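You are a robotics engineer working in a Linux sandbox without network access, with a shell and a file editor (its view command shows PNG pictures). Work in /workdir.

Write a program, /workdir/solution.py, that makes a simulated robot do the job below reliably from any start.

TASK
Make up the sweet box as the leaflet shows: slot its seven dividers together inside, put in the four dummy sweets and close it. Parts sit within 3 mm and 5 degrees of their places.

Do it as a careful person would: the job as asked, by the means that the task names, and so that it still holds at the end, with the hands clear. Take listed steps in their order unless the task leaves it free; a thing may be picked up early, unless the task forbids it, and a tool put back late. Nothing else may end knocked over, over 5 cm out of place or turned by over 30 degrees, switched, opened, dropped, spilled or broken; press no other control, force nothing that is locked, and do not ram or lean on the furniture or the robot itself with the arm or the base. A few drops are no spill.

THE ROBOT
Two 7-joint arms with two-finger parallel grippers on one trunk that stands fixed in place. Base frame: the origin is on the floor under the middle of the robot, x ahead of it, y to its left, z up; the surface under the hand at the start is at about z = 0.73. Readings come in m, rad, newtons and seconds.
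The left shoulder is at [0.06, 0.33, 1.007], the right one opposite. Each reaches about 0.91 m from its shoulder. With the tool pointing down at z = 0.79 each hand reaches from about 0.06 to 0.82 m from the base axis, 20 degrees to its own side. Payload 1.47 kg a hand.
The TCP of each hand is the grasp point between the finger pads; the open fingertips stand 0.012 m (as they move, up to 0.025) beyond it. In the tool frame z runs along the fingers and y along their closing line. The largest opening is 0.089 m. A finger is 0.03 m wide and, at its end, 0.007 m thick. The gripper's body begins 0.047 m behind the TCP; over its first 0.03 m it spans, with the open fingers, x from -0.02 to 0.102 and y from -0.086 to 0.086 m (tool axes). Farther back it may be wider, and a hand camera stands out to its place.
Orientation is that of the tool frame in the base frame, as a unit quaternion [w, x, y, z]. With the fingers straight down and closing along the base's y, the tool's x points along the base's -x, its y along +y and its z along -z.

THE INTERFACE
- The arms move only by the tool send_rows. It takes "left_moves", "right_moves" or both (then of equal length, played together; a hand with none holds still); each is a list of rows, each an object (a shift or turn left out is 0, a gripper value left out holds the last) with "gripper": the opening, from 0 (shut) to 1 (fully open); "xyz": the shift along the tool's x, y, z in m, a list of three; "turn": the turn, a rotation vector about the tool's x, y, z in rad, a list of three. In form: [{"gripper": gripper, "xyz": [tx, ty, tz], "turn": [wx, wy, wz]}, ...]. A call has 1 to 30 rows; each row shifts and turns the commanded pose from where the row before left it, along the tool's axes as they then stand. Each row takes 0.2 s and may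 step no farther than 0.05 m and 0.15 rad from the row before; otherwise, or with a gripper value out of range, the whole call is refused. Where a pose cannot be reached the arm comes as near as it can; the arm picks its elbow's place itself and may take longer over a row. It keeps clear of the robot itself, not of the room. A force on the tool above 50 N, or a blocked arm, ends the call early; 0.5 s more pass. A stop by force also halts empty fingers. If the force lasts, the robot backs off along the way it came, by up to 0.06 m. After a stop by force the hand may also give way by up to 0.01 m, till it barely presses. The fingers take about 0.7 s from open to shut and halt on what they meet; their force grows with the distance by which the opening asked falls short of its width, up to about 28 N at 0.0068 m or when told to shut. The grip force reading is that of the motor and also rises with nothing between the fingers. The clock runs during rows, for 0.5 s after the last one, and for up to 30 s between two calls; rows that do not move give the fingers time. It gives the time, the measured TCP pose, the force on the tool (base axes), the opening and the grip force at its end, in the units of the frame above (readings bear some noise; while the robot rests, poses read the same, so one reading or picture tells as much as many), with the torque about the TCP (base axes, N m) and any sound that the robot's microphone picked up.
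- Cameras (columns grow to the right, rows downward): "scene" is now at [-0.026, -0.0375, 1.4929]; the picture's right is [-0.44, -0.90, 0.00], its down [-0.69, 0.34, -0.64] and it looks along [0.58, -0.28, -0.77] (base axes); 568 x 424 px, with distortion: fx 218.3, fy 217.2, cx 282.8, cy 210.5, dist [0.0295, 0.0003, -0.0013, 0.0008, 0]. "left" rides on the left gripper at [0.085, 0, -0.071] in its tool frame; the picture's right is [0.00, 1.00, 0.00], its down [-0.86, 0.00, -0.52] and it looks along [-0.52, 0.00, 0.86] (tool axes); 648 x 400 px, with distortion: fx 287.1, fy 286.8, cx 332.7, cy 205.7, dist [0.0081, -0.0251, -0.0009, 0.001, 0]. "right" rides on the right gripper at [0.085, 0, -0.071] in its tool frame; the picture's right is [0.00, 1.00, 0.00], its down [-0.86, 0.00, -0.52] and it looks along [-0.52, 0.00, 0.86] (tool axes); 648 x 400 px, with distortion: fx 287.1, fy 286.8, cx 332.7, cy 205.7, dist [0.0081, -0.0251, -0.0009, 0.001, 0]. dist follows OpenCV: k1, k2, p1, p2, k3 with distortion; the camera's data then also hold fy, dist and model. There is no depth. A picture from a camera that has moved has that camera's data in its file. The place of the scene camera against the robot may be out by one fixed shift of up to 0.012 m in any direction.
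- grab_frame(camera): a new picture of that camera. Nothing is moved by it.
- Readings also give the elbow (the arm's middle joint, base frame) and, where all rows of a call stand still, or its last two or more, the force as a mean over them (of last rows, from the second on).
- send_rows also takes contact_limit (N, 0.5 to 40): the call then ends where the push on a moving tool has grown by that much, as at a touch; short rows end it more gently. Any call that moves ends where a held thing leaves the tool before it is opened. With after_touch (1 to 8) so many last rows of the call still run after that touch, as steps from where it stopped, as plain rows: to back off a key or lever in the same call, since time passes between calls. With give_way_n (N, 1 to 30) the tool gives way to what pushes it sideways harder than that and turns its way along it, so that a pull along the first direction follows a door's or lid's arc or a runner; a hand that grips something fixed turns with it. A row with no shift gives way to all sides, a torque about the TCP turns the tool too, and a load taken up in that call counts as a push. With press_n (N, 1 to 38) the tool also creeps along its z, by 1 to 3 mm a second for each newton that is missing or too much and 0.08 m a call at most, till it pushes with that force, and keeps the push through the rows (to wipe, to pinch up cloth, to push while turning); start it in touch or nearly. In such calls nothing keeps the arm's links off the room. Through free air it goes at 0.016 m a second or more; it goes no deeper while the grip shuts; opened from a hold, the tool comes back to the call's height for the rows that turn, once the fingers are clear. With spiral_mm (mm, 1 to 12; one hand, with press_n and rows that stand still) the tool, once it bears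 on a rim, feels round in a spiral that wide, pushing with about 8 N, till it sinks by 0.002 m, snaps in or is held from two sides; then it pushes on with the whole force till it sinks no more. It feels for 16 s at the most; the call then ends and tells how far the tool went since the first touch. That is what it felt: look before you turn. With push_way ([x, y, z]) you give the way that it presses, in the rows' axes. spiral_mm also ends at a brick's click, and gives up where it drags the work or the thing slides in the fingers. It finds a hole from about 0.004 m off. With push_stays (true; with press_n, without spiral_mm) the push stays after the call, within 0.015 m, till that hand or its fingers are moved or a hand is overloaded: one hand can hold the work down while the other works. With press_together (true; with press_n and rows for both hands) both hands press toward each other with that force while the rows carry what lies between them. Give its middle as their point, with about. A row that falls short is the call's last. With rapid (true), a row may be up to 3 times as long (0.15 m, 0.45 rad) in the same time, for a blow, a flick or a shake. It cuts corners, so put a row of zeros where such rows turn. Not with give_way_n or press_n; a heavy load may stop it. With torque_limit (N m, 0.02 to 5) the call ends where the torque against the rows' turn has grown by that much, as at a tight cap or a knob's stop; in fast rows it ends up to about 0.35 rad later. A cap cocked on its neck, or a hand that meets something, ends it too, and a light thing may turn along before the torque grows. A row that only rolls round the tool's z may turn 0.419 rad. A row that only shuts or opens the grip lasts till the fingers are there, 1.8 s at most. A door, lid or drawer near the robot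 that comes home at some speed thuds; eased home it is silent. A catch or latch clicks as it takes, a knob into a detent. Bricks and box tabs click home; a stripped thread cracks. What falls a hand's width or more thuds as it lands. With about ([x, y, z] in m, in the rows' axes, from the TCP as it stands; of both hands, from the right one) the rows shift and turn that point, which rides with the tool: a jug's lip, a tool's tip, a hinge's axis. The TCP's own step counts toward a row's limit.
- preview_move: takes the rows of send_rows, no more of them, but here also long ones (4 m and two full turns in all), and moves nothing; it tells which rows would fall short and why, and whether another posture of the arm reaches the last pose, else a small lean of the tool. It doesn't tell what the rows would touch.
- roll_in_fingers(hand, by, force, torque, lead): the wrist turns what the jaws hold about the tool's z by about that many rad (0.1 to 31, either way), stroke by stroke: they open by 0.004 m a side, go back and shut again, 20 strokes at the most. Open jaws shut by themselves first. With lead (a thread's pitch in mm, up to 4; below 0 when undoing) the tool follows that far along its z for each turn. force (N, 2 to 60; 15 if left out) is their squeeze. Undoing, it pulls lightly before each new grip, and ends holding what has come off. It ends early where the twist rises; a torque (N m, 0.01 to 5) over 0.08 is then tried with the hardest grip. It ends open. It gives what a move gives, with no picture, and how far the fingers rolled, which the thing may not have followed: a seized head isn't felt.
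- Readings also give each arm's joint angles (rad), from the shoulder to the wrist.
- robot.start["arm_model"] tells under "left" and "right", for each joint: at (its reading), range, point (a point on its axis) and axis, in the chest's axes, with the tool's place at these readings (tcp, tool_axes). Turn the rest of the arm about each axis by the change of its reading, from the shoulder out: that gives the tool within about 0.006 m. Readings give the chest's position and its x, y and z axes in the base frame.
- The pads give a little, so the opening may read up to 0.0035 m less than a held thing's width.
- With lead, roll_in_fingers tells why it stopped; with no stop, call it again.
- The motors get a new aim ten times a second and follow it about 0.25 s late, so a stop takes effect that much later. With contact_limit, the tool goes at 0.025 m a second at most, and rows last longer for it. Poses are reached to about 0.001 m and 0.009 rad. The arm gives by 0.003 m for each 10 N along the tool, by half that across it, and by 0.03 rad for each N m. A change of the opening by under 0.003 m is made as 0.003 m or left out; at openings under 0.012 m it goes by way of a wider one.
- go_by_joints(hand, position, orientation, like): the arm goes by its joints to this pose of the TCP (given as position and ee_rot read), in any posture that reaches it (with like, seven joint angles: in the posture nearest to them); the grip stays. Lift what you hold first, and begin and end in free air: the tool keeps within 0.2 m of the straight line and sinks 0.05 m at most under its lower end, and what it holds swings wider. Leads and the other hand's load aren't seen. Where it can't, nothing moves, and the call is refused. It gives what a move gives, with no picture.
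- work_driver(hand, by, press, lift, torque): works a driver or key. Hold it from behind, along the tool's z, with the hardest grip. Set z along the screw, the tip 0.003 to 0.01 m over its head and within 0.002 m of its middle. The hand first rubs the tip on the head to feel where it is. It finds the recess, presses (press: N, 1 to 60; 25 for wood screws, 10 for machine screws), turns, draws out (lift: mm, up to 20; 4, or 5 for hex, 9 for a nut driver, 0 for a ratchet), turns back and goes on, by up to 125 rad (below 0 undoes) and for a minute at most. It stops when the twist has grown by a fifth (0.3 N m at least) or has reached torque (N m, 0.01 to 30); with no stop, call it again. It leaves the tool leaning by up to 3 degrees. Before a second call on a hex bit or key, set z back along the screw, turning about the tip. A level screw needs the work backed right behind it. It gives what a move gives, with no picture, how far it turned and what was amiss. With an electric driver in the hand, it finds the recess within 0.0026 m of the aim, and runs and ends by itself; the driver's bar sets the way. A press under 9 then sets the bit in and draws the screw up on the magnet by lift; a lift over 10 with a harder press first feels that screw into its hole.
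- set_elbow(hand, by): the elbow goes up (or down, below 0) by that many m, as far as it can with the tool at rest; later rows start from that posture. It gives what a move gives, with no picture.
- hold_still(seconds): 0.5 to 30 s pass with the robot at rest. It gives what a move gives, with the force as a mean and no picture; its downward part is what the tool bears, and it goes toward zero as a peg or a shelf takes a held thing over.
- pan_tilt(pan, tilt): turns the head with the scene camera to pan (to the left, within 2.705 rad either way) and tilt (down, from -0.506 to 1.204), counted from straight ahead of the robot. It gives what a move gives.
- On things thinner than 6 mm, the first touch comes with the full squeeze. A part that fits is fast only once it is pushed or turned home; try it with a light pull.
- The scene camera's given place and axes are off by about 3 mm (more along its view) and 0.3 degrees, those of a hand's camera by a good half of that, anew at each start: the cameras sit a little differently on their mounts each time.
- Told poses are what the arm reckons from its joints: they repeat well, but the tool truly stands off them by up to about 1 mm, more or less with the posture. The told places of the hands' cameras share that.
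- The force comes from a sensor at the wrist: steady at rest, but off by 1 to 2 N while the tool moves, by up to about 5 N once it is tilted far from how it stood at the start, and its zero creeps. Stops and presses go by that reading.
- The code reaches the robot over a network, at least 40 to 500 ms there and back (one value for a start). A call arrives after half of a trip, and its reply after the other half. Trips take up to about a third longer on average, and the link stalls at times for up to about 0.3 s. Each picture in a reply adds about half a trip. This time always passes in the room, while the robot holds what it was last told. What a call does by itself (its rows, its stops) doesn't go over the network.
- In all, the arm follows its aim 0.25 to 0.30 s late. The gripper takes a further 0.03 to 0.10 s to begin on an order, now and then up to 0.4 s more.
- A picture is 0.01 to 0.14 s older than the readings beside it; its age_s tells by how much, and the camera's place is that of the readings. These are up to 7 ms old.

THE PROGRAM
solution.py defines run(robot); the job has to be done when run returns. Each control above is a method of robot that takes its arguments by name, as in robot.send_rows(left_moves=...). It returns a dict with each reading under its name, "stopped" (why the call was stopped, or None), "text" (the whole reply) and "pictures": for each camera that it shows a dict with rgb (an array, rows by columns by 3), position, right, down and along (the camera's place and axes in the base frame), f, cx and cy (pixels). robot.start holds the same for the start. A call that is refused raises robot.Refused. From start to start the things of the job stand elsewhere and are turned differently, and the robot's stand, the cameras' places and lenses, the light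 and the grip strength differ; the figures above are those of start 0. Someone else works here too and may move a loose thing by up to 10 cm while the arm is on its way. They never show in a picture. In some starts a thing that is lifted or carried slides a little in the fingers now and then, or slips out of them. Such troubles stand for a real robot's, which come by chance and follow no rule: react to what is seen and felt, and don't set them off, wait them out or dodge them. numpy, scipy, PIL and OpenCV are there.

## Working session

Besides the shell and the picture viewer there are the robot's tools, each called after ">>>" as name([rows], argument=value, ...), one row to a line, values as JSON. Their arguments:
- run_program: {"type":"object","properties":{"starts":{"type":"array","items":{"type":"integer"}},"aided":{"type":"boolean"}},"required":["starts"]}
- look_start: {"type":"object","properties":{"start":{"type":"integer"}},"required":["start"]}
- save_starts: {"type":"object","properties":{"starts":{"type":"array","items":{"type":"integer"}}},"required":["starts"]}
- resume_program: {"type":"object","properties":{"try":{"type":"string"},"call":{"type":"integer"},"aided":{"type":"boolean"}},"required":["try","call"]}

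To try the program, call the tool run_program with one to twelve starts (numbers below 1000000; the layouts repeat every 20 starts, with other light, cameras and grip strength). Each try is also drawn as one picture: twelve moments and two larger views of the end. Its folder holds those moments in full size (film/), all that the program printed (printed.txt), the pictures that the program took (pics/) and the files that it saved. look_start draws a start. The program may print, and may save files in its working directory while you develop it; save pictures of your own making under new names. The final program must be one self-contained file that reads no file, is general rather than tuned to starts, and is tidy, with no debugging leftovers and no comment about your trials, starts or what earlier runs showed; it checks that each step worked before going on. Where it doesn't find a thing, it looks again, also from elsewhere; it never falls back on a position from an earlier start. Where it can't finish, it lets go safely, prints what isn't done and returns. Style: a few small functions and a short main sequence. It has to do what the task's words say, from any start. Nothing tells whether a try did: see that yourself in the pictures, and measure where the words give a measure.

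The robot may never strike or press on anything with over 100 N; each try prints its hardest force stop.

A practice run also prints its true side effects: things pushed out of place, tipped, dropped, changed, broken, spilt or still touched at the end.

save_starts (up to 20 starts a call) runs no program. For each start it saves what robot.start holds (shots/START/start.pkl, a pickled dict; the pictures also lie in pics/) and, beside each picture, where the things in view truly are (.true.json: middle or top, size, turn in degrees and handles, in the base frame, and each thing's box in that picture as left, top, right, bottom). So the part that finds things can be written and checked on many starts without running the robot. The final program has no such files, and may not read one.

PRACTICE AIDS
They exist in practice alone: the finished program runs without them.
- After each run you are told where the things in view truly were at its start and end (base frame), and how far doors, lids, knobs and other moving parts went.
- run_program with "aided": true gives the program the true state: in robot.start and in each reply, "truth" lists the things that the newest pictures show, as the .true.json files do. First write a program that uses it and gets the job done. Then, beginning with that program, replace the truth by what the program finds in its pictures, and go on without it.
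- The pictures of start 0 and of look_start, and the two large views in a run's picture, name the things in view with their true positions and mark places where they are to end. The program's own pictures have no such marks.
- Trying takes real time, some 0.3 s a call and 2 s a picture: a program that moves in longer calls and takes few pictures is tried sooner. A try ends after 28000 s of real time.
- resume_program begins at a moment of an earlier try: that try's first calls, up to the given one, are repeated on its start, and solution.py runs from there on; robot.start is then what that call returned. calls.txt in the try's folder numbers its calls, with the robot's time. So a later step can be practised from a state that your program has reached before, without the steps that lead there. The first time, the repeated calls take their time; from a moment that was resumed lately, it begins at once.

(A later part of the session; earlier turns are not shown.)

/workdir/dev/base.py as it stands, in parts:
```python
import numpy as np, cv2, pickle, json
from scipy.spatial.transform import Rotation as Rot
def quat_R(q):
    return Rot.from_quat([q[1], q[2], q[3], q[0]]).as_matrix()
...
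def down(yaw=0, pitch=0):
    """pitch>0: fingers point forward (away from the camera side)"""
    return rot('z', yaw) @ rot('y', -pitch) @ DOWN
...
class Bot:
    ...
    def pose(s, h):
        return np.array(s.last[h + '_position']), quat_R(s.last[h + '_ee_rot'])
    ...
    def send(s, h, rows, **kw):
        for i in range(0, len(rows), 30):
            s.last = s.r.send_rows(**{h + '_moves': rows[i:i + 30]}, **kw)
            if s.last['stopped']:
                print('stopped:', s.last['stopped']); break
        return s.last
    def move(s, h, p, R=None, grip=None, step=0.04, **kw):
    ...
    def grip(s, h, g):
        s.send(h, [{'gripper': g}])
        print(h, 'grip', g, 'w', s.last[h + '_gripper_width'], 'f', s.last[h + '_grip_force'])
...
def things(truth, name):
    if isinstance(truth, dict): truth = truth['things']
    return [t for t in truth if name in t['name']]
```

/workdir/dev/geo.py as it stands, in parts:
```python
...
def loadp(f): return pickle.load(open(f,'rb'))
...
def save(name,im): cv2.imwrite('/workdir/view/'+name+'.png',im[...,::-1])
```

>>> run_program(starts=[1,4,11], aided=true)

```text
start 1: the program ran to its end; ended at 60 s after 45 calls; force stops 0; side effects: none; picture: runs/005_start1/film.png
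truly, at the start (base frame, m): long divider middle [0.378, 0.13, 0.751], turned -90.0 degrees; long divider middle [0.486, 0.13, 0.751], turned -90.0 degrees; long divider middle [0.558, 0.13, 0.751], turned -90.0 degrees; short divider middle [0.342, 0.13, 0.751], turned -90.0 degrees; short divider middle [0.414, 0.13, 0.751], turned -90.0 degrees; short divider middle [0.45, 0.13, 0.751], turned -90.0 degrees; short divider middle [0.522, 0.13, 0.751], turned -90.0 degrees; green dummy sweet middle [0.56, -0.286, 0.753], turned 13.0 degrees; blue dummy sweet middle [0.537, -0.046, 0.753], turned 13.0 degrees; green dummy sweet middle [0.555, -0.179, 0.753], turned 78.0 degrees; blue dummy sweet middle [0.588, -0.015, 0.753], turned -34.0 degrees; window lid middle [0.368, -0.359, 0.758], turned -99.0 degrees; sweet box middle [0.415, -0.105, 0.755], turned -90.0 degrees; divider board middle [0.45, -0.105, 0.739], turned -90.0 degrees; sweet box leaflet middle [0.73, -0.068, 0.863], turned -93.0 degrees
truly, at the end (base frame, m): long divider middle [0.378, 0.13, 0.751], turned -90.0 degrees; long divider middle [0.486, 0.13, 0.751], turned -90.0 degrees; long divider middle [0.558, 0.13, 0.751], turned -90.0 degrees; short divider middle [0.342, 0.13, 0.751], turned -90.0 degrees; short divider middle [0.414, 0.13, 0.751], turned -90.0 degrees; short divider middle [0.45, 0.13, 0.751], turned -90.0 degrees; short divider middle [0.522, 0.13, 0.751], turned -90.0 degrees; green dummy sweet middle [0.56, -0.286, 0.753], turned 13.0 degrees; blue dummy sweet middle [0.537, -0.046, 0.753], turned 13.0 degrees; green dummy sweet middle [0.555, -0.179, 0.753], turned 78.0 degrees; blue dummy sweet middle [0.588, -0.015, 0.753], turned -34.0 degrees; window lid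 middle [0.368, -0.359, 0.758], turned -99.0 degrees; sweet box middle [0.415, -0.105, 0.755], turned -90.0 degrees; divider board middle [0.45, -0.105, 0.739], turned -90.0 degrees
left move [0.35 0.33 1.  ] err mm [-0.1 -0.3  0. ] deg [-0.11  0.    0.11] F [-0.4, -0.1, 0.1] w 0.0888 t 1.8 None
right move [ 0.5842 -0.208   0.9824] err mm [-0.1 -0.3 -0.3] deg [-0.04  0.19  0.23] F [-0.3, 0.1, 0.4] w 0.0888 t 3.5 None
right move [ 0.415 -0.105  0.93 ] err mm [ 0.   1.5 -0.6] deg [-0.23 -0.34 -0.23] F [-0.3, -0.2, 0.1] w 0.0888 t 5.4 None
right move [ 0.435 -0.105  0.83 ] err mm [0.5 0.4 0.5] deg [ 0.25 -0.04  0.06] F [0.3, -0.1, 0.3] w 0.0888 t 6.9 None
right move [ 0.415 -0.105  0.81 ] err mm [ 0.2 -0.6 -0.6] deg [-0.34  0.34  0.11] F [-0.1, -0.5, 0.4] w 0.0888 t 8.4 None
right move [ 0.415 -0.105  0.83 ] err mm [ 0.3 -0.5  1. ] deg [ 0.4  -0.24 -0.4 ] F [-0.1, -0.2, -0.1] w 0.0888 t 11.8 None
right move [ 0.415 -0.105  0.83 ] err mm [-0.2 -0.7 -0.9] deg [-0.23 -0.01 -0.07] F [-0.1, 0.1, 0.3] w 0.0888 t 15.1 None
right move [ 0.415 -0.105  0.83 ] err mm [0.3 0.3 0.7] deg [-0.08  0.08  0.4 ] F [0.1, -0.1, 0.0] w 0.0888 t 18.4 None
right move [ 0.435 -0.105  0.83 ] err mm [0.4 0.3 1. ] deg [ 0.    0.23 -0.23] F [0.0, 0.2, 0.4] w 0.0888 t 21.8 None
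right grip 0.6 w 0.0529 f 0.0
right grip 0.25 w 0.0218 f 0.0
right grip 0.0 w 0.0 f 17.2
right grip 1.0 w 0.0888 f 0.0
right move [ 0.35 -0.4   1.  ] err mm [-0.1 -0.1 -1.4] deg [ 0.23 -0.11 -0.11] F [-0.1, -0.2, 0.0] w 0.0888 t 30.6 None
left move [ 0.415 -0.105  0.93 ] err mm [1.1 1.2 1.6] deg [0. 0. 0.] F [-0.2, 0.2, 0.1] w 0.0888 t 34.4 None
left move [ 0.435 -0.105  0.83 ] err mm [-0.2 -0.9 -0.3] deg [-0.14 -0.04 -0.09] F [0.1, -0.3, 0.4] w 0.0888 t 36.6 None
left move [ 0.415 -0.105  0.81 ] err mm [-0.9 -0.2 -0.5] deg [0.   0.   0.23] F [-0.5, -0.3, 0.6] w 0.0888 t 38.3 None
left move [ 0.415 -0.105  0.83 ] err mm [ 0.8 -0.1  0.6] deg [0.   0.16 0.16] F [-0.6, -0.2, 0.0] w 0.0888 t 41.8 None
left move [ 0.415 -0.105  0.83 ] err mm [-0.8  0.5  0.4] deg [ 0.    0.11 -0.39] F [-0.3, -0.2, 0.5] w 0.0888 t 45.0 None
left move [ 0.415 -0.105  0.83 ] err mm [ 0.8 -0.5  0.5] deg [-0.   -0.32  0.32] F [-0.3, 0.3, 0.5] w 0.0888 t 48.3 None
left move [ 0.435 -0.105  0.83 ] err mm [0.  0.  0.3] deg [ 0.11  0.11 -0.34] F [-0.3, 0.3, 0.2] w 0.0888 t 51.7 None
left grip 0.6 w 0.0529 f 0.1
left grip 0.25 w 0.0218 f 0.1
left grip 0.0 w 0.0 f 17.2
left grip 1.0 w 0.0888 f 0.1
left move [0.35 0.4  1.  ] err mm [-2.2  0.7 -0.3] deg [-0.23 -0.11  0.11] F [-0.1, 0.0, 0.3] w 0.0888 t 60.1 None

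start 4: the program ran to its end; ended at 63 s after 45 calls; force stops 0; side effects: none; picture: runs/005_start4/film.png
truly, at the start (base frame, m): long divider middle [0.328, 0.18, 0.751], turned -90.0 degrees; long divider middle [0.436, 0.18, 0.751], turned -90.0 degrees; long divider middle [0.508, 0.18, 0.751], turned -90.0 degrees; short divider middle [0.292, 0.18, 0.751], turned -90.0 degrees; short divider middle [0.364, 0.18, 0.751], turned -90.0 degrees; short divider middle [0.4, 0.18, 0.751], turned -90.0 degrees; short divider middle [0.472, 0.18, 0.751], turned -90.0 degrees; green dummy sweet middle [0.538, 0.003, 0.753], turned -80.0 degrees; blue dummy sweet middle [0.488, -0.233, 0.753], turned -45.0 degrees; green dummy sweet middle [0.501, -0.05, 0.753], turned -108.0 degrees; blue dummy sweet middle [0.509, -0.129, 0.753], turned -79.0 degrees; window lid middle [0.329, -0.265, 0.758], turned 178.0 degrees; sweet box middle [0.365, -0.055, 0.755], turned -90.0 degrees; divider board middle [0.4, -0.055, 0.739], turned -90.0 degrees; sweet box leaflet middle [0.69, -0.174, 0.863], turned -85.0 degrees
truly, at the end (base frame, m): long divider middle [0.328, 0.18, 0.751], turned -90.0 degrees; long divider middle [0.436, 0.18, 0.751], turned -90.0 degrees; long divider middle [0.508, 0.18, 0.751], turned -90.0 degrees; short divider middle [0.292, 0.18, 0.751], turned -90.0 degrees; short divider middle [0.364, 0.18, 0.751], turned -90.0 degrees; short divider middle [0.4, 0.18, 0.751], turned -90.0 degrees; short divider middle [0.472, 0.18, 0.751], turned -90.0 degrees; green dummy sweet middle [0.538, 0.003, 0.753], turned -80.0 degrees; blue dummy sweet middle [0.488, -0.233, 0.753], turned -45.0 degrees; green dummy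 sweet middle [0.501, -0.05, 0.753], turned -108.0 degrees; blue dummy sweet middle [0.509, -0.129, 0.753], turned -79.0 degrees; window lid middle [0.329, -0.265, 0.758], turned 178.0 degrees; sweet box middle [0.365, -0.055, 0.755], turned -90.0 degrees; sweet box leaflet middle [0.69, -0.174, 0.863], turned -85.0 degrees; divider board middle [0.4, -0.055, 0.739], turned -90.0 degrees
left move [0.35 0.33 1.  ] err mm [-0.3 -0.7 -0.6] deg [ 0.   -0.23  0.11] F [-0.2, -0.1, -0.3] w 0.0887 t 1.4 None
right move [ 0.5442 -0.314   0.9824] err mm [-1.   0.  -0.2] deg [ 0.38  0.08 -0.17] F [-0.1, 0.2, 0.1] w 0.0887 t 3.5 None
right move [ 0.365 -0.055  0.93 ] err mm [ 1.2 -1.5 -1.8] deg [-0.34 -0.23  0.11] F [0.0, 0.1, 0.1] w 0.0887 t 6.6 None
right move [ 0.385 -0.055  0.83 ] err mm [-1.3  1.2  0.7] deg [ 0.04 -0.04 -0.36] F [0.1, -0.1, -0.1] w 0.0887 t 9.0 None
right move [ 0.365 -0.055  0.81 ] err mm [ 0.5 -0.5  0.9] deg [0.11 0.   0.46] F [-0.3, 0.0, 0.0] w 0.0887 t 10.6 None
right move [ 0.365 -0.055  0.83 ] err mm [ 0.   0.5 -0.7] deg [-0.24  0.08  0.08] F [0.0, 0.0, 0.1] w 0.0887 t 14.2 None
right move [ 0.365 -0.055  0.83 ] err mm [ 0.2 -0.1  0.2] deg [ 0.1   0.35 -0.3 ] F [0.0, -0.1, 0.0] w 0.0887 t 17.6 None
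right move [ 0.365 -0.055  0.83 ] err mm [ 0.2 -0.2  0.7] deg [ 0.08 -0.08  0.08] F [0.1, -0.1, 0.1] w 0.0887 t 21.0 None
right move [ 0.385 -0.055  0.83 ] err mm [-0.4  0.6 -0.5] deg [ 0.   -0.11  0.11] F [-0.2, -0.1, -0.2] w 0.0887 t 24.4 None
right grip 0.6 w 0.0528 f 0.1
right grip 0.25 w 0.022 f 0.0
right grip 0.0 w 0.0 f 21.5
right grip 1.0 w 0.0887 f 0.0
right move [ 0.35 -0.4   1.  ] err mm [-0.3  0.   1.3] deg [ 0.11 -0.11 -0.11] F [0.1, 0.2, -0.1] w 0.0887 t 32.8 None
left move [ 0.365 -0.055  0.93 ] err mm [-0.7  1.4  0.5] deg [0.23 0.   0.11] F [-0.4, 0.3, -0.2] w 0.0887 t 35.4 None
left move [ 0.385 -0.055  0.83 ] err mm [-0.7 -1.6 -0.1] deg [-0.24  0.07 -0.53] F [0.1, -0.2, -0.4] w 0.0887 t 37.0 None
left move [ 0.365 -0.055  0.81 ] err mm [0.  0.3 0.3] deg [-0.23  0.34  0.  ] F [0.2, 0.1, -0.2] w 0.0887 t 38.7 None
left move [ 0.365 -0.055  0.83 ] err mm [-0.2 -0.3 -0.6] deg [-0.   -0.49  0.16] F [-0.3, 0.1, -0.2] w 0.0887 t 42.5 None
left move [ 0.365 -0.055  0.83 ] err mm [ 0.   0.4 -0.5] deg [0.35 0.1  0.07] F [-0.1, 0.4, -0.1] w 0.0887 t 45.9 None
left move [ 0.365 -0.055  0.83 ] err mm [ 0.4 -0.1 -0.5] deg [-0.24  0.08  0.  ] F [-0.2, 0.2, -0.3] w 0.0887 t 49.3 None
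left move [ 0.385 -0.055  0.83 ] err mm [-0.4  0.4 -0.5] deg [ 0.11 -0.11  0.11] F [0.0, 0.2, -0.5] w 0.0887 t 52.7 None
left grip 0.6 w 0.0528 f 0.0
left grip 0.25 w 0.022 f 0.0
left grip 0.0 w 0.0 f 22.0
left grip 1.0 w 0.0887 f 0.1
left move [0.35 0.4  1.  ] err mm [-0.5  0.4 -0.9] deg [-0.23  0.    0.  ] F [-0.1, 0.0, -0.2] w 0.0887 t 62.5 None

start 11: the program ran to its end; ended at 68 s after 45 calls; force stops 0; side effects: none; picture: runs/005_start11/film.png
truly, at the start (base frame, m): long divider middle [0.378, 0.18, 0.751], turned -90.0 degrees; long divider middle [0.486, 0.18, 0.751], turned -90.0 degrees; long divider middle [0.558, 0.18, 0.751], turned -90.0 degrees; short divider middle [0.342, 0.18, 0.751], turned -90.0 degrees; short divider middle [0.414, 0.18, 0.751], turned -90.0 degrees; short divider middle [0.45, 0.18, 0.751], turned -90.0 degrees; short divider middle [0.522, 0.18, 0.751], turned -90.0 degrees; green dummy sweet middle [0.588, -0.173, 0.753], turned -24.0 degrees; blue dummy sweet middle [0.55, -0.098, 0.753], turned 62.0 degrees; green dummy sweet middle [0.536, -0.233, 0.753], turned -136.0 degrees; blue dummy sweet middle [0.533, -0.014, 0.753], turned 71.0 degrees; window lid middle [0.419, -0.38, 0.758], turned 149.0 degrees; sweet box middle [0.415, -0.055, 0.755], turned -90.0 degrees; divider board middle [0.45, -0.055, 0.739], turned -90.0 degrees; sweet box leaflet middle [0.76, -0.098, 0.863], turned -95.0 degrees
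truly, at the end (base frame, m): long divider middle [0.378, 0.18, 0.751], turned -90.0 degrees; long divider middle [0.486, 0.18, 0.751], turned -90.0 degrees; long divider middle [0.558, 0.18, 0.751], turned -90.0 degrees; short divider middle [0.342, 0.18, 0.751], turned -90.0 degrees; short divider middle [0.414, 0.18, 0.751], turned -90.0 degrees; short divider middle [0.45, 0.18, 0.751], turned -90.0 degrees; short divider middle [0.522, 0.18, 0.751], turned -90.0 degrees; green dummy sweet middle [0.588, -0.173, 0.753], turned -24.0 degrees; blue dummy sweet middle [0.55, -0.098, 0.753], turned 62.0 degrees; green dummy sweet middle [0.536, -0.233, 0.753], turned -136.0 degrees; blue dummy sweet middle [0.533, -0.014, 0.753], turned 71.0 degrees; window lid middle [0.419, -0.38, 0.758], turned 149.0 degrees; sweet box middle [0.415, -0.055, 0.755], turned -90.0 degrees
left move [0.35 0.33 1.  ] err mm [ 0.3 -0.4 -0.3] deg [ 0.   -0.34  0.11] F [-0.2, 0.1, 0.2] w 0.0888 t 1.4 None
right move [ 0.6142 -0.238   0.9824] err mm [-0.7 -0.6  0.2] deg [-0.11  0.19 -0.02] F [-0.9, -0.2, -0.9] w 0.0888 t 3.4 None
right move [ 0.415 -0.055  0.93 ] err mm [ 0.1  0.3 -0.6] deg [ 0.   -0.23 -0.11] F [0.1, 0.0, -0.2] w 0.0888 t 5.7 None
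right move [ 0.435 -0.055  0.83 ] err mm [0.3 0.4 0.3] deg [ 0.14 -0.04  0.09] F [1.4, 0.5, 0.6] w 0.0888 t 8.3 None
right move [ 0.415 -0.055  0.81 ] err mm [ 0.  -0.6 -0.6] deg [ 0.11 -0.11  0.11] F [0.2, 0.0, -0.1] w 0.0888 t 10.8 None
right move [ 0.415 -0.055  0.83 ] err mm [-0.7 -0.8  0.5] deg [-0.16 -0.   -0.  ] F [0.0, 0.0, 0.1] w 0.0888 t 14.6 None
right move [ 0.415 -0.055  0.83 ] err mm [0.6 0.2 0.2] deg [-0.11 -0.   -0.3 ] F [-0.1, 0.1, -0.2] w 0.0888 t 18.2 None
right move [ 0.415 -0.055  0.83 ] err mm [1.1 0.5 0.6] deg [0.16 0.16 0.08] F [0.2, 0.0, 0.2] w 0.0888 t 21.9 None
right move [ 0.435 -0.055  0.83 ] err mm [-0.8  0.  -0.1] deg [0.23 0.23 0.11] F [0.2, 0.1, 0.1] w 0.0888 t 25.4 None
right grip 0.6 w 0.0528 f 0.0
right grip 0.25 w 0.022 f 0.1
right grip 0.0 w 0.0 f 22.5
right grip 1.0 w 0.0888 f 0.0
right move [ 0.35 -0.4   1.  ] err mm [0.2 0.7 1.7] deg [-0.34 -0.23  0.11] F [0.0, 0.1, -0.3] w 0.0888 t 35.1 None
left move [ 0.415 -0.055  0.93 ] err mm [-0.6 -0.4 -0.3] deg [0.23 0.34 0.  ] F [0.8, -0.1, -0.2] w 0.0888 t 37.8 None
left move [ 0.435 -0.055  0.83 ] err mm [ 0.1 -1.1  0.7] deg [-0.05 -0.04 -0.22] F [-0.1, 0.6, 0.4] w 0.0888 t 40.4 None
left move [ 0.415 -0.055  0.81 ] err mm [-0.5  0.4 -0.3] deg [-0.23 -0.11 -0.23] F [-0.1, 0.3, 0.1] w 0.0888 t 42.9 None
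left move [ 0.415 -0.055  0.83 ] err mm [-0.5  0.5 -0.9] deg [-0.08 -0.24  0.32] F [-0.1, -0.1, 0.0] w 0.0888 t 46.7 None
left move [ 0.415 -0.055  0.83 ] err mm [0.8 0.5 0. ] deg [ 0.11 -0.12 -0.04] F [-0.5, 0.3, 0.2] w 0.0888 t 50.2 None
left move [ 0.415 -0.055  0.83 ] err mm [-0.2 -0.6  0.3] deg [ 0.    0.32 -0.16] F [-0.5, 0.2, 0.1] w 0.0888 t 53.8 None
left move [ 0.435 -0.055  0.83 ] err mm [-1.3 -0.1  0.4] deg [0.11 0.11 0.  ] F [0.0, 0.1, 0.1] w 0.0888 t 58.0 None
left grip 0.6 w 0.0528 f 0.0
left grip 0.25 w 0.022 f 0.0
left grip 0.0 w 0.0 f 22.5
left grip 1.0 w 0.0888 f 0.2
left move [0.35 0.4  1.  ] err mm [-0.6 -0.2 -0.5] deg [-0.11 -0.34 -0.11] F [-1.1, -0.7, 1.0] w 0.0888 t 67.5 None
```

```bash
cd /workdir/dev; python3 -c "
from geo import *
import glob
ims=[]
for n in ['right_g100','right_g25','right_g0']:
    im=loadp('/workdir/runs/005_start1/'+n+'.pkl')['pic']['rgb']
    im=(255*(im/255.)**0.6).astype(np.uint8)
    ims.append(im)
a=cv2.resize(ims[0][230:400,60:300],None,fx=3,fy=3,interpolation=cv2.INTER_CUBIC)
b=cv2.resize(ims[1][230:400,215:455],None,fx=3,fy=3,interpolation=cv2.INTER_CUBIC)
c=cv2.resize(ims[2][230:400,215:455],None,fx=3,fy=3,interpolation=cv2.INTER_CUBIC)
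M=np.mean([cv2.imread(f)[...,::-1] for f in glob.glob('/workdir/shots/*/pics/000_left.png')+glob.glob('/workdir/shots/*/pics/000_right.png')],0)
M=(255*(M/255.)**0.6).astype(np.uint8)
d=cv2.resize(M[230:400,60:300],None,fx=3,fy=3,interpolation=cv2.INTER_CUBIC)
save('a',np.vstack([np.hstack([a,d]),np.hstack([b,c])]))
"
```

```text
(no output)
```

View /workdir/view/a.png

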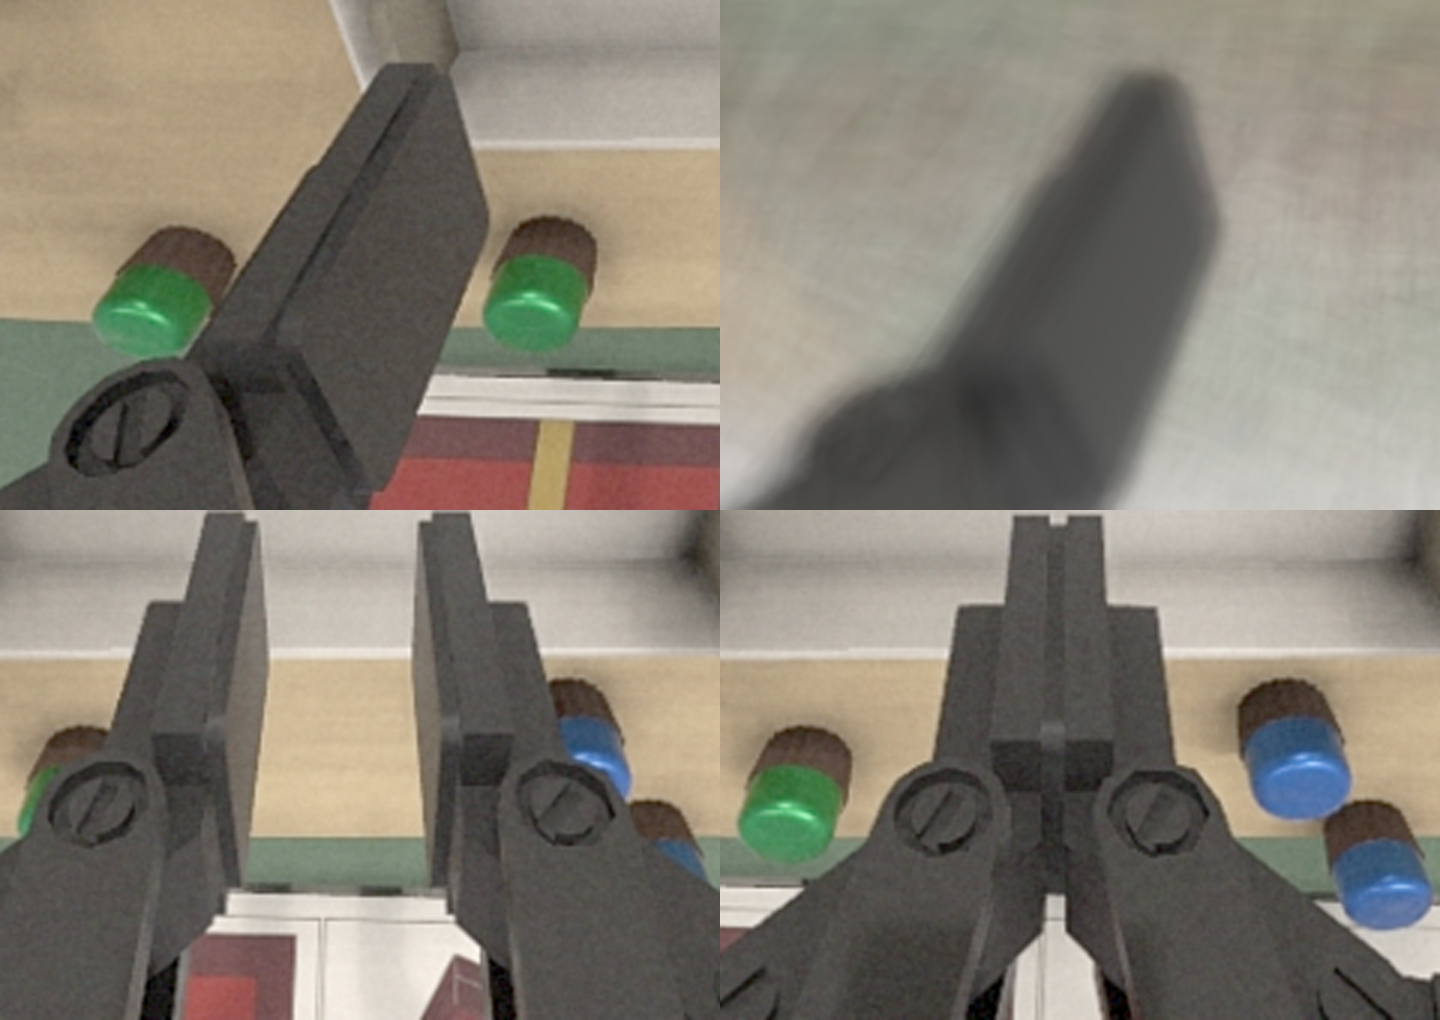

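```bash
cd /workdir/dev; cat > bundle.py <<'EOF'
import numpy as np, cv2, pickle, glob
from scipy.spatial.transform import Rotation as Rot
from scipy.optimize import least_squares
from geo import loadp, save
from base import quat_R
def proj(pic,Q):
    z=Q[...,2]; x=Q[...,0]/z; y=Q[...,1]/z
    k1,k2,p1,p2,k3=pic['dist']; r2=x*x+y*y
    k=1+r2*(k1+r2*(k2+r2*k3))
    xd=x*k+2*p1*x*y+p2*(r2+2*x*x); yd=y*k+p1*(r2+2*y*y)+2*p2*x*y
    return np.stack([pic['f']*xd+pic['cx'],pic['fy']*yd+pic['cy']],-1)
def camR(pic):
    return Rot.from_matrix(np.stack([pic['right'],pic['down'],pic['along']],1)).as_matrix()
Ms=[];Ps=[]
for f in glob.glob('/workdir/shots/*/start.pkl'):
    s=loadp(f)
    for h in ('left','right'):
        R=quat_R(s[h+'_ee_rot']); p=s['pictures'][h]
        Ms.append(R.T@camR(p)); Ps.append(R.T@(p['position']-np.array(s[h+'_position'])))
MR=Rot.from_matrix(Ms).mean().as_matrix(); MP=np.mean(Ps,0)
print(MR.round(5),MP.round(5),np.std(Ps,0), np.degrees(np.arcsin(MR[0,2])))
def search(img,uv,n,reach):
    t=np.arange(-reach-1,reach+1.01,0.25)
    g=(uv[:,None]+t[None,:,None]*n[:,None]).astype(np.float32)
    pr=cv2.remap(img,g[...,0],g[...,1],cv2.INTER_LINEAR,borderMode=cv2.BORDER_REPLICATE)
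    d=(pr[:,8:]-pr[:,:-8]); tt=t[4:-4]
    k=np.clip(d.argmax(1),1,d.shape[1]-2); i=np.arange(len(k))
    a,b,c=d[i,k-1],d[i,k],d[i,k+1]
    off=np.clip(0.5*(a-c)/np.minimum(a-2*b+c,-1e-6),-1,1)
    return uv+(tt[k]+off*0.25)[:,None]*n,b
def finger_pts(g,w):
    zp,xp,zf,xf,th,dw=g
    P=[];T=[];O=[]
    for s in(-1,1):
        y=s*(w/2+dw)
        for u in np.linspace(-0.011,0.011,10): P.append([u,y,zp]);T.append([1,0,0]);O.append([0,-s,1])
        for u in np.linspace(0.004,0.03,10): P.append([-xp,y,zp-u]);T.append([0,0,1]);O.append([-1,-s,0])
        for u in np.linspace(0.002,0.02,10): P.append([xf,y+s*th,zf-u]);T.append([0,0,1]);O.append([1,s,0])
        for u in np.linspace(0.003,0.006,4): P.append([xf,y+s*u,zf]);T.append([0,1,0]);O.append([1,0,1])
    return map(np.array,(P,T,O))
def box_pts(g,c):
    a,b,z=g;P=[];T=[];O=[]
    for s in(-1,1):
        for u in np.linspace(-0.085,0.085,30): P.append([s*a,u,z]);T.append([0,1,0]);O.append([-s,0,-0.0])
        for u in np.linspace(-0.064,0.064,24): P.append([u,s*b,z]);T.append([1,0,0]);O.append([0,-s,-0.0])
    return np.array(P)+[c[0],c[1],0],np.array(T),np.array(O)
def normals(pic,Q,T,O):
    uv=proj(pic,Q); t=proj(pic,Q+1e-4*T)-uv; o=proj(pic,Q+1e-4*O)-uv
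    n=np.stack([-t[:,1],t[:,0]],1); n/=np.linalg.norm(n,axis=1)[:,None]
    return uv,n*np.sign((n*o).sum(1))[:,None]
sets=[]
for run,c in (('005_start1',(0.415,-0.105)),('005_start4',(0.365,-0.055)),('005_start11',(0.415,-0.055))):
    for h in('left','right'):
        sets.append((c,[loadp(f'/workdir/runs/{run}/{h}_{i}.pkl')['pic'] for i in range(5)]))
def unpack(x):
    return x[:6],x[6:9],x[9:9+36].reshape(6,6),x[45:].reshape(6,5,6)
x0=np.r_[0.0115,0.015,0.012,0.016,0.007,0, 0.069,0.0905,0.772,np.zeros(36+180)]
def Qs(x,k,i):
    fg,bg,m,e=unpack(x); c,pics=sets[k]; pic=pics[i]
    dR=Rot.from_rotvec(m[k,3:]).as_matrix()
    Rc=MR@dR; pc=MP+MR@m[k,:3]
    P,T,O=finger_pts(fg,0.0888)
    F=((P-pc)@Rc,T@Rc,O@Rc)
    Rt=camR(pic)@MR.T; pt=pic['position']-Rt@MP
    Rt=Rot.from_rotvec(e[k,i,3:]).as_matrix()@Rt; pt=pt+e[k,i,:3]
    P,T,O=box_pts(bg,c); Rw=Rt@Rc; pw=pt+Rt@pc
    vis=((pw-P)*O).sum(1)>0.002
    return F,((P-pw)@Rw,T@Rw,O@Rw),vis
x=x0.copy()
for reach in (12,6,3,2):
    obs={}
    for k in range(6):
        for i in range(5):
            pic=sets[k][1][i]; rgb=cv2.GaussianBlur(pic['rgb'].astype(np.float32),(0,0),0.7)
            F,B,vis=Qs(x,k,i)
            uv,n=normals(pic,*F); e,s=search(np.log(rgb.max(2)+15),uv,n,reach); ok=s>0.2
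            uv2,n2=normals(pic,*B); e2,s2=search(rgb[...,2].copy(),uv2,n2,reach)
            dark=cv2.dilate((rgb.max(2)<55).astype(np.uint8),np.ones((9,9)))
            ins=(uv2[:,0]>3)&(uv2[:,0]<644)&(uv2[:,1]>3)&(uv2[:,1]<396)
            ok2=(s2>12)&vis&ins&(dark[np.clip(uv2[:,1],0,399).astype(int),np.clip(uv2[:,0],0,647).astype(int)]==0)
            obs[k,i]=(e,n,ok,e2,n2,ok2)
    def res(x,parts=False):
        r=[];r2=[]
        for (k,i),(e,n,ok,e2,n2,ok2) in obs.items():
            F,B,_=Qs(x,k,i); pic=sets[k][1][i]
            r.append(((proj(pic,F[0])-e)*n).sum(1)[ok]); r2.append(((proj(pic,B[0])-e2)*n2).sum(1)[ok2])
        r=np.concatenate(r); r2=np.concatenate(r2)
        if parts: return r,r2
        f=lambda r: np.sign(r)*np.sqrt(2*np.log1p((r/0.4)**2/2))
        fg,bg,m,e=unpack(x)
        return np.r_[f(r)*0.3,f(r2)*0.6,(m/[.002,.002,.003,.003,.003,.003]).ravel(),(e/[.0005,.0005,.0005,.001,.001,.001]).ravel(),(x[:9]-x0[:9])/[.002,.002,.002,.002,.002,.001,.003,.003,.001]]
    sol=least_squares(res,x,x_scale=0.001,max_nfev=5); x=sol.x
    r,r2=res(x,True); print(reach,len(r),len(r2),np.median(abs(r)),np.median(abs(r2)),(x[:9]*1e3).round(2))
fg,bg,m,e=unpack(x)
np.set_printoptions(suppress=True,linewidth=160)
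print((np.sqrt(np.diag(np.linalg.inv(sol.jac.T@sol.jac)))[:9]*1e3).round(2))
print((m*1e3).round(2)); print((e.mean(1)*1e3).round(2)); print((e.std(1)*1e3).round(2))
pickle.dump(x,open('bundle_x.pkl','wb'))
EOF
time python3 bundle.py
```

```text
[[-7.0000e-05 -8.5591e-01 -5.1712e-01]
 [ 1.0000e+00 -6.0000e-05 -5.0000e-05]
 [ 1.0000e-05 -5.1712e-01  8.5591e-01]] [ 8.515e-02  3.000e-05 -7.072e-02] [0.00038284 0.00041528 0.00019629] -31.1392589167677
12 1950 2153 0.33032209714897354 0.21841327974373578 [1.0690e+01 1.4730e+01 1.1450e+01 1.3690e+01 8.2400e+00 3.8000e-01
 6.9420e+01 9.0620e+01 7.7152e+02]
6 1951 2118 0.19106106209120793 0.1373140735398928 [1.0670e+01 1.5070e+01 1.0580e+01 1.4410e+01 7.6600e+00 5.1000e-01
 6.9410e+01 9.0520e+01 7.7216e+02]
3 1946 2110 0.18947498971925275 0.14398897683183423 [1.0780e+01 1.5200e+01 1.0310e+01 1.4630e+01 7.4100e+00 5.5000e-01
 6.9410e+01 9.0520e+01 7.7213e+02]
2 1941 2112 0.1855469588304435 0.14966425332810118 [1.0780e+01 1.5210e+01 1.0330e+01 1.4620e+01 7.4200e+00 5.5000e-01
 6.9410e+01 9.0510e+01 7.7213e+02]
[0.95 1.09 1.12 0.94 0.65 0.5  0.16 0.2  0.45]
[[ 0.99  1.91 -2.36 -0.39 -1.87 -1.15]
 [ 2.35  1.68 -2.25  1.94 -0.79  1.3 ]
 [ 1.88  1.93 -5.02  3.64  1.41 -2.68]
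 [ 2.39  0.59  1.96  3.4  -3.94  2.63]
 [-0.35  1.31 -1.45  5.24  0.23 -0.89]
 [-1.09 -1.34  1.14  1.43  0.99 -1.06]]
[[ 0.2  -0.17 -0.14 -0.08 -0.24 -0.08]
 [ 0.5  -0.03  0.29  0.25 -0.35 -0.1 ]
 [ 0.76 -0.44 -0.04 -0.38 -0.39  0.07]
 [ 0.64 -0.29  0.1  -0.07 -0.27 -0.27]
 [-0.13 -0.94 -0.19 -0.76  0.1   0.2 ]
 [-0.53 -0.25 -0.04 -0.33  0.48  0.19]]
[[0.31 0.06 0.1  0.15 0.2  0.24]
 [0.24 0.2  0.28 0.41 0.2  0.11]
 [0.35 0.3  0.15 0.29 0.29 0.18]
 [0.1  0.15 0.15 0.27 0.22 0.27]
 [0.38 0.19 0.09 0.33 0.3  0.12]
 [0.17 0.25 0.12 0.15 0.09 0.29]]
real	0m53.820s
user	0m56.137s
sys	0m0.331s
```

```bash
cd /workdir/dev; sed -i 's/^import numpy as np, cv2, pickle, json/import numpy as np, cv2, pickle, json\n_print = print\ndef print(*a):\n    with open("log.txt", "a") as f: _print(*a, file=f)/' base.py; cat > ex3.py <<'EOF'
def run(robot):
    b = Bot(robot)
    tr = robot.start['truth']
    for t in things(tr, 'sweet box'):
        if t['name'] == 'sweet box': box = np.array(t['centre'])
    b.move('right', [0.35, -0.45, 1.0], down())
    h = 'left'
    T = np.array([box[0], box[1], 0.83])
    b.move(h, T, down(90))
    def show(tag):
        p, R = b.pose(h)
        print(tag, ((p - T) * 1e3).round(1), np.degrees(Rot.from_matrix(R @ down(90).T).as_rotvec()).round(2), b.last[h + '_ft_force'], b.last['clock'])
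    for i in range(3):
        b.send(h, [{'xyz': [0, 0, 0]}]); show('zero')
    b.last = robot.hold_still(seconds=1); show('hold')
    for i in range(6):
        b.send(h, [{'xyz': [0.0002, 0, 0]}]); show('x+0.2')
    for i in range(6):
        b.send(h, [{'xyz': [-0.0002, 0, 0]}]); show('x-0.2')
    for i in range(4):
        b.send(h, [{'xyz': [0, 0.0005, 0]}]); show('y+0.5')
    for i in range(4):
        b.send(h, [{'xyz': [0, -0.0005, 0]}]); show('y-0.5')
    for i in range(4):
        b.send(h, [{'turn': [0, 0, 0.002]}]); show('rz+.11')
    for i in range(4):
        b.send(h, [{'turn': [0, 0, -0.002]}]); show('rz-.11')
    for i in range(3):
        b.send(h, [{'xyz': [0, 0, 0.01]}]); show('down10')
    for i in range(3):
        b.send(h, [{'xyz': [0, 0, -0.01]}]); show('up10')
    for i in range(3):
        b.send(h, [{'xyz': [0, 0, 0.01]}], contact_limit=3); show('down10c')
    for i in range(2):
        b.send(h, [{'xyz': [0, 0, -0.03]}, {'xyz': [0.03, 0.03, 0]}]); show('away')
        b.send(h, [{'xyz': [-0.03, -0.03, 0]}, {'xyz': [0, 0, 0.03]}]); show('back')
    for i in range(4):
        b.move(h, T, down(90))
    b.grip(h, 0)
    b.send(h, [{'xyz': [0, 0, 0.01]}] * 9, contact_limit=3); show('touch floor')
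    print(b.last['text'][:700])
    b.send(h, [{'xyz': [0, 0, 0]}] * 2); show('zero')
    b.send(h, [{'xyz': [0, 0, 0.001]}]); show('down1')
    b.send(h, [{'xyz': [0, 0, 0.001]}]); show('down1')
    b.send(h, [{'xyz': [0, 0, -0.01]}]); show('up10')
    b.send(h, [{'xyz': [0, 0, 0.001]}] * 15, contact_limit=2); show('touch floor slow')
    b.send(h, [{'xyz': [0, 0, -0.04]}]); show('up40')
    print(robot.preview_move(left_moves=[{'xyz': [0.5, 0, 0]}]))
EOF
cat base.py ex3.py > ../solution.py
```

```text
(no output)
```

>>> run_program(starts=[1], aided=true)

```text
start 1: the program ran to its end; ended at 62 s after 60 calls; force stops 0; side effects: none; picture: runs/006_start1/film.png
truly, at the start (base frame, m): long divider middle [0.378, 0.13, 0.751], turned -90.0 degrees; long divider middle [0.486, 0.13, 0.751], turned -90.0 degrees; long divider middle [0.558, 0.13, 0.751], turned -90.0 degrees; short divider middle [0.342, 0.13, 0.751], turned -90.0 degrees; short divider middle [0.414, 0.13, 0.751], turned -90.0 degrees; short divider middle [0.45, 0.13, 0.751], turned -90.0 degrees; short divider middle [0.522, 0.13, 0.751], turned -90.0 degrees; green dummy sweet middle [0.56, -0.286, 0.753], turned 13.0 degrees; blue dummy sweet middle [0.537, -0.046, 0.753], turned 13.0 degrees; green dummy sweet middle [0.555, -0.179, 0.753], turned 78.0 degrees; blue dummy sweet middle [0.588, -0.015, 0.753], turned -34.0 degrees; window lid middle [0.368, -0.359, 0.758], turned -99.0 degrees; sweet box middle [0.415, -0.105, 0.755], turned -90.0 degrees; divider board middle [0.45, -0.105, 0.739], turned -90.0 degrees; sweet box leaflet middle [0.73, -0.068, 0.863], turned -93.0 degrees
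truly, at the end (base frame, m): long divider middle [0.378, 0.13, 0.751], turned -90.0 degrees; long divider middle [0.486, 0.13, 0.751], turned -90.0 degrees; long divider middle [0.558, 0.13, 0.751], turned -90.0 degrees; short divider middle [0.342, 0.13, 0.751], turned -90.0 degrees; short divider middle [0.414, 0.13, 0.751], turned -90.0 degrees; short divider middle [0.45, 0.13, 0.751], turned -90.0 degrees; short divider middle [0.522, 0.13, 0.751], turned -90.0 degrees; green dummy sweet middle [0.56, -0.286, 0.753], turned 13.0 degrees; blue dummy sweet middle [0.537, -0.046, 0.753], turned 13.0 degrees; green dummy sweet middle [0.555, -0.179, 0.753], turned 78.0 degrees; blue dummy sweet middle [0.588, -0.015, 0.753], turned -34.0 degrees; window lid middle [0.368, -0.359, 0.758], turned -99.0 degrees; sweet box middle [0.415, -0.105, 0.755], turned -90.0 degrees; divider board middle [0.45, -0.105, 0.739], turned -90.0 degrees; sweet box leaflet middle [0.73, -0.068, 0.863], turned -93.0 degrees
```

```bash
cd /workdir; cat $(ls -d runs/* | tail -1)/log.txt | cut -c1-700
```

```text
right move [ 0.35 -0.45  1.  ] err mm [-0.1  0.4  0.8] deg [0. 0. 0.] F [0.0, 0.1, 0.0] w 0.0888 t 3.2 None
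left move [ 0.415 -0.105  0.83 ] err mm [ 0.7 -0.4  0.6] deg [0.16 0.16 0.16] F [-0.2, 0.2, 0.3] w 0.0888 t 6.6 None
zero [ 0.  -0.4  0.3] [ 0.08  0.24 -0.16] [-0.1, -0.1, 0.4] 7.4
zero [ 0.  -0.4  0.3] [ 0.08  0.24 -0.16] [0.0, -0.2, 0.4] 8.2
zero [ 0.  -0.4  0.3] [ 0.08  0.24 -0.16] [0.0, 0.0, 0.5] 9.0
hold [ 0.  -0.4  0.3] [ 0.08  0.24 -0.16] [-0.2, -0.2, 0.4] 10.6
x+0.2 [-0.1 -0.4  0.3] [ 0.08  0.24 -0.16] [-0.1, 0.1, 0.2] 11.4
x+0.2 [ 0.  -0.4  0.3] [ 0.08  0.24 -0.16] [-0.1, -0.1, 0.4] 12.2
x+0.2 [ 0.  -0.4  0.3] [ 0.08  0.24 -0.16] [-0.3, 0.1, 0.1] 13.0
x+0.2 [ 0.  -0.4  0.3] [ 0.08  0.24 -0.16] [-0.3, -0.1, 0.2] 13.8
x+0.2 [-0.5 -1.6  0.2] [ 0.08  0.24 -0.16] [-0.2, 0.0, 0.0] 14.6
x+0.2 [-0.4 -1.5  0.3] [ 0.08  0.24 -0.16] [0.0, 0.0, 0.1] 15.4
x-0.2 [-0.4 -1.5  0.3] [ 0.08  0.24 -0.16] [-0.2, 0.4, 0.2] 16.2
x-0.2 [-0.4 -1.5  0.3] [ 0.08  0.24 -0.16] [-0.1, 0.2, 0.0] 17.0
x-0.2 [ 0.  -0.3  0.3] [ 0.08  0.24 -0.16] [0.1, 0.0, 0.1] 17.8
x-0.2 [-0.2 -0.3  0.2] [ 0.08  0.24 -0.16] [0.0, -0.3, 0.1] 18.6
x-0.2 [-0.2 -0.4  0.2] [ 0.08  0.24 -0.16] [0.0, -0.2, 0.3] 19.4
x-0.2 [-0.2 -0.4  0.2] [ 0.08  0.24 -0.16] [0.3, 0.1, 0.0] 20.2
y+0.5 [-0.2 -0.3  0.2] [ 0.08  0.24 -0.16] [-0.1, -0.1, 0.0] 21.0
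y+0.5 [-1.2 -0.4  0.3] [ 0.08  0.24 -0.16] [-0.2, 0.2, 0.4] 21.8
y+0.5 [-1.1 -0.3  0.2] [ 0.08  0.24 -0.16] [-0.3, -0.1, 0.1] 22.6
y+0.5 [-2.1 -0.1  0. ] [ 0.08  0.24 -0.16] [-0.2, -0.1, 0.0] 23.6
y-0.5 [-1.1 -0.5  0.1] [ 0.08  0.24 -0.16] [-0.4, 0.0, 0.4] 24.4
y-0.5 [-1.2 -0.5  0.1] [ 0.08  0.24 -0.16] [-0.1, 0.0, 0.3] 25.1
y-0.5 [ 0.1 -0.4  0.4] [ 0.08  0.24 -0.16] [-0.5, -0.1, 0.5] 26.0
y-0.5 [ 0.  -0.5  0.4] [ 0.08  0.24 -0.16] [-0.3, -0.1, 0.1] 26.8
rz+.11 [ 0.  -0.5  0.5] [ 0.08  0.24 -0.16] [-0.5, -0.3, 0.4] 27.6
rz+.11 [ 0.  -0.5  0.5] [ 0.08  0.24 -0.16] [-0.4, -0.1, 0.3] 28.4
rz+.11 [ 0.  -0.5  0.4] [ 0.08  0.24 -0.16] [-0.4, -0.3, 0.3] 29.2
rz+.11 [ 0.  -0.5  0.5] [ 0.08  0.24 -0.16] [-0.3, -0.2, 0.4] 30.0
rz-.11 [ 0.  -0.5  0.5] [ 0.08  0.24 -0.16] [-0.3, -0.3, 0.6] 30.8
rz-.11 [ 0.  -0.5  0.5] [ 0.08  0.24 -0.16] [-0.2, -0.1, 0.4] 31.6
rz-.11 [ 0.  -0.5  0.4] [ 0.08  0.24 -0.16] [-0.2, 0.1, 0.5] 32.4
rz-.11 [ 0.  -0.5  0.4] [ 0.08  0.24 -0.16] [-0.4, 0.0, 0.1] 33.2
down10 [  0.3   0.  -10.1] [ 0.08  0.24 -0.16] [-0.3, -0.4, 0.0] 34.0
down10 [  0.2  -0.1 -20.2] [ 0.08  0.24 -0.16] [-0.4, 0.2, 0.2] 34.8
down10 [  0.5   0.  -30. ] [0.08 0.24 0.  ] [-0.2, -0.2, 0.1] 35.6
up10 [ -0.3   0.6 -20.6] [ 0.08  0.24 -0.16] [-0.4, -0.1, -0.1] 36.4
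up10 [  0.    0.2 -10.1] [ 0.08  0.24 -0.16] [-0.3, -0.3, 0.0] 37.2
up10 [ 0.2  0.2 -0.5] [ 0.08  0.08 -0.16] [-0.1, 0.2, 0.1] 38.0
down10c [ 0.4 -0.1 -9.9] [ 0.08  0.24 -0.16] [-0.1, 0.0, 0.7] 39.0
down10c [  0.4   0.  -20.4] [ 0.08  0.24 -0.16] [0.0, 0.0, 0.3] 40.0
down10c [  0.5   0.1 -30.3] [ 0.08  0.24 -0.16] [-0.1, 0.0, 0.0] 41.0
away [-28.6 -29.4  -0.1] [ 0.08  0.24 -0.16] [-0.2, 0.1, 0.2] 42.8
back [  0.1  -0.1 -30.3] [ 0.08  0.24 -0.16] [-0.2, -0.1, 0.0] 44.6
away [-30.5 -29.9  -0.5] [-0.16  0.    0.  ] [-0.2, -0.1, 0.1] 45.8
back [  1.7   0.1 -28.7] [-0.16  0.    0.08] [-0.5, 0.1, 0.5] 46.8
left move [ 0.415 -0.105  0.83 ] err mm [-1.3  0.  -2.3] deg [ 0.08  0.08 -0.08] F [-0.2, 0.0, 0.1] w 0.0888 t 47.5 None
left move [ 0.415 -0.105  0.83 ] err mm [ 0.  -0.1  0.3] deg [0.08 0.08 0.  ] F [-0.4, -0.1, 0.3] w 0.0888 t 48.4 None
left move [ 0.415 -0.105  0.83 ] err mm [-0.1 -0.4  0.7] deg [0.08 0.08 0.  ] F [-0.6, -0.1, 0.2] w 0.0888 t 49.2 None
left move [ 0.415 -0.105  0.83 ] err mm [-0.4 -0.4 -0.1] deg [-0.   -0.32  0.  ] F [-0.1, -0.1, -0.2] w 0.0888 t 50.0 None
left grip 0 w 0.0 f 17.3
stopped: stopped in row 8 (left hand): the force on the tool changed by as much as was asked; the commanded pose now lies on the row's line, as far along as the tool got
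touch floor [  0.2  -0.2 -63.6] [ 0.08 -0.41  0.  ] [-0.3, 0.0, 0.8] 55.1
clock: 55.1
left_position: [0.4152, -0.1052, 0.7664]
left_ee_rot: [0.003, -0.707, 0.707, -0.002]
left_ft_force: [-0.3, 0.0, 0.8]
left_torque: [0.02, -0.04, 0.01]
left_gripper_width: 0.0
left_grip_force: 15.1
left_joint angles: [0.925, 0.578, -0.042, 1.859, 0.026, 0.702, -0.7]
left_elbow: [0.1842, 0.1682, 1.2241]
right_position: [0.3502, -0.4491, 1.0006]
right_ee_rot: [0.0, 0.0, 1.0, 0.0]
right_ft_force: [0.0, 0.1, 0.3]
right_torque: [-0.02, 0.0, 0.0]
right_gripper_width: 0.0888
right_grip_force: 0.2
right_joint angles: [0.717, -0.909, -0.803, 2.412, -0.607, 1.478, -2.929]
right_elbow: [-0.073, -0.4961, 1.2161]
left joints allow a turn about the tool's z of: [2.967, -4.363]
chest position: [-
zero [  0.3  -0.2 -63.5] [ 0.08 -0.41  0.  ] [-0.3, -0.1, 0.3] 56.1
down1 [  0.4  -0.3 -63.6] [-0.   -0.32  0.  ] [-0.4, 0.4, 2.4] 56.9
down1 [  0.4  -0.4 -63.6] [-0.   -0.32  0.  ] [-1.0, 1.6, 4.7] 57.7
up10 [ -0.1   0.5 -55.7] [-0.   -0.32  0.  ] [-0.3, 0.0, 0.3] 58.5
stopped: stopped in row 10 (left hand): the force on the tool changed by as much as was asked; the commanded pose now lies on the row's line, as far along as the tool got
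touch floor slow [  0.    0.1 -63.5] [-0.   -0.32  0.  ] [0.0, -0.3, 0.7] 61.0
up40 [ -0.4   0.6 -24.1] [-0.   -0.32  0.  ] [0.0, 0.3, 0.3] 61.8
{'stopped': None, 'text': 'left hand would fall short: row 1 (row 1: the arm is stretched; short by 0.304 m and 0.0 rad; no clear posture reaches the last pose from here)', 'left hand would fall short': 'row 1 (row 1: the arm is stretched; short by 0.304 m and 0.0 rad; no clear posture reaches the last pose from here)', 'truth': [{'name': 'long divider', 'centre': [0.378, 0.13, 0.751], 'size': [0.175, 0.002, 0.024], 'yaw': -90.0, 'tilt': 0, 'foot_top_z': [0.739, 0.763]}, {'name': 'long divider', 'centre': [0.486, 0.13, 0.751], 'size': [0.175, 0.002, 0.024], 'yaw': -90.0, 'tilt': 0, 'foot_top_z': [0.739, 0.763]}, {'name': 'long divider', 'centre': [0.558, 0.13, 0.751], 'size': [0.175, 0.002, 
```

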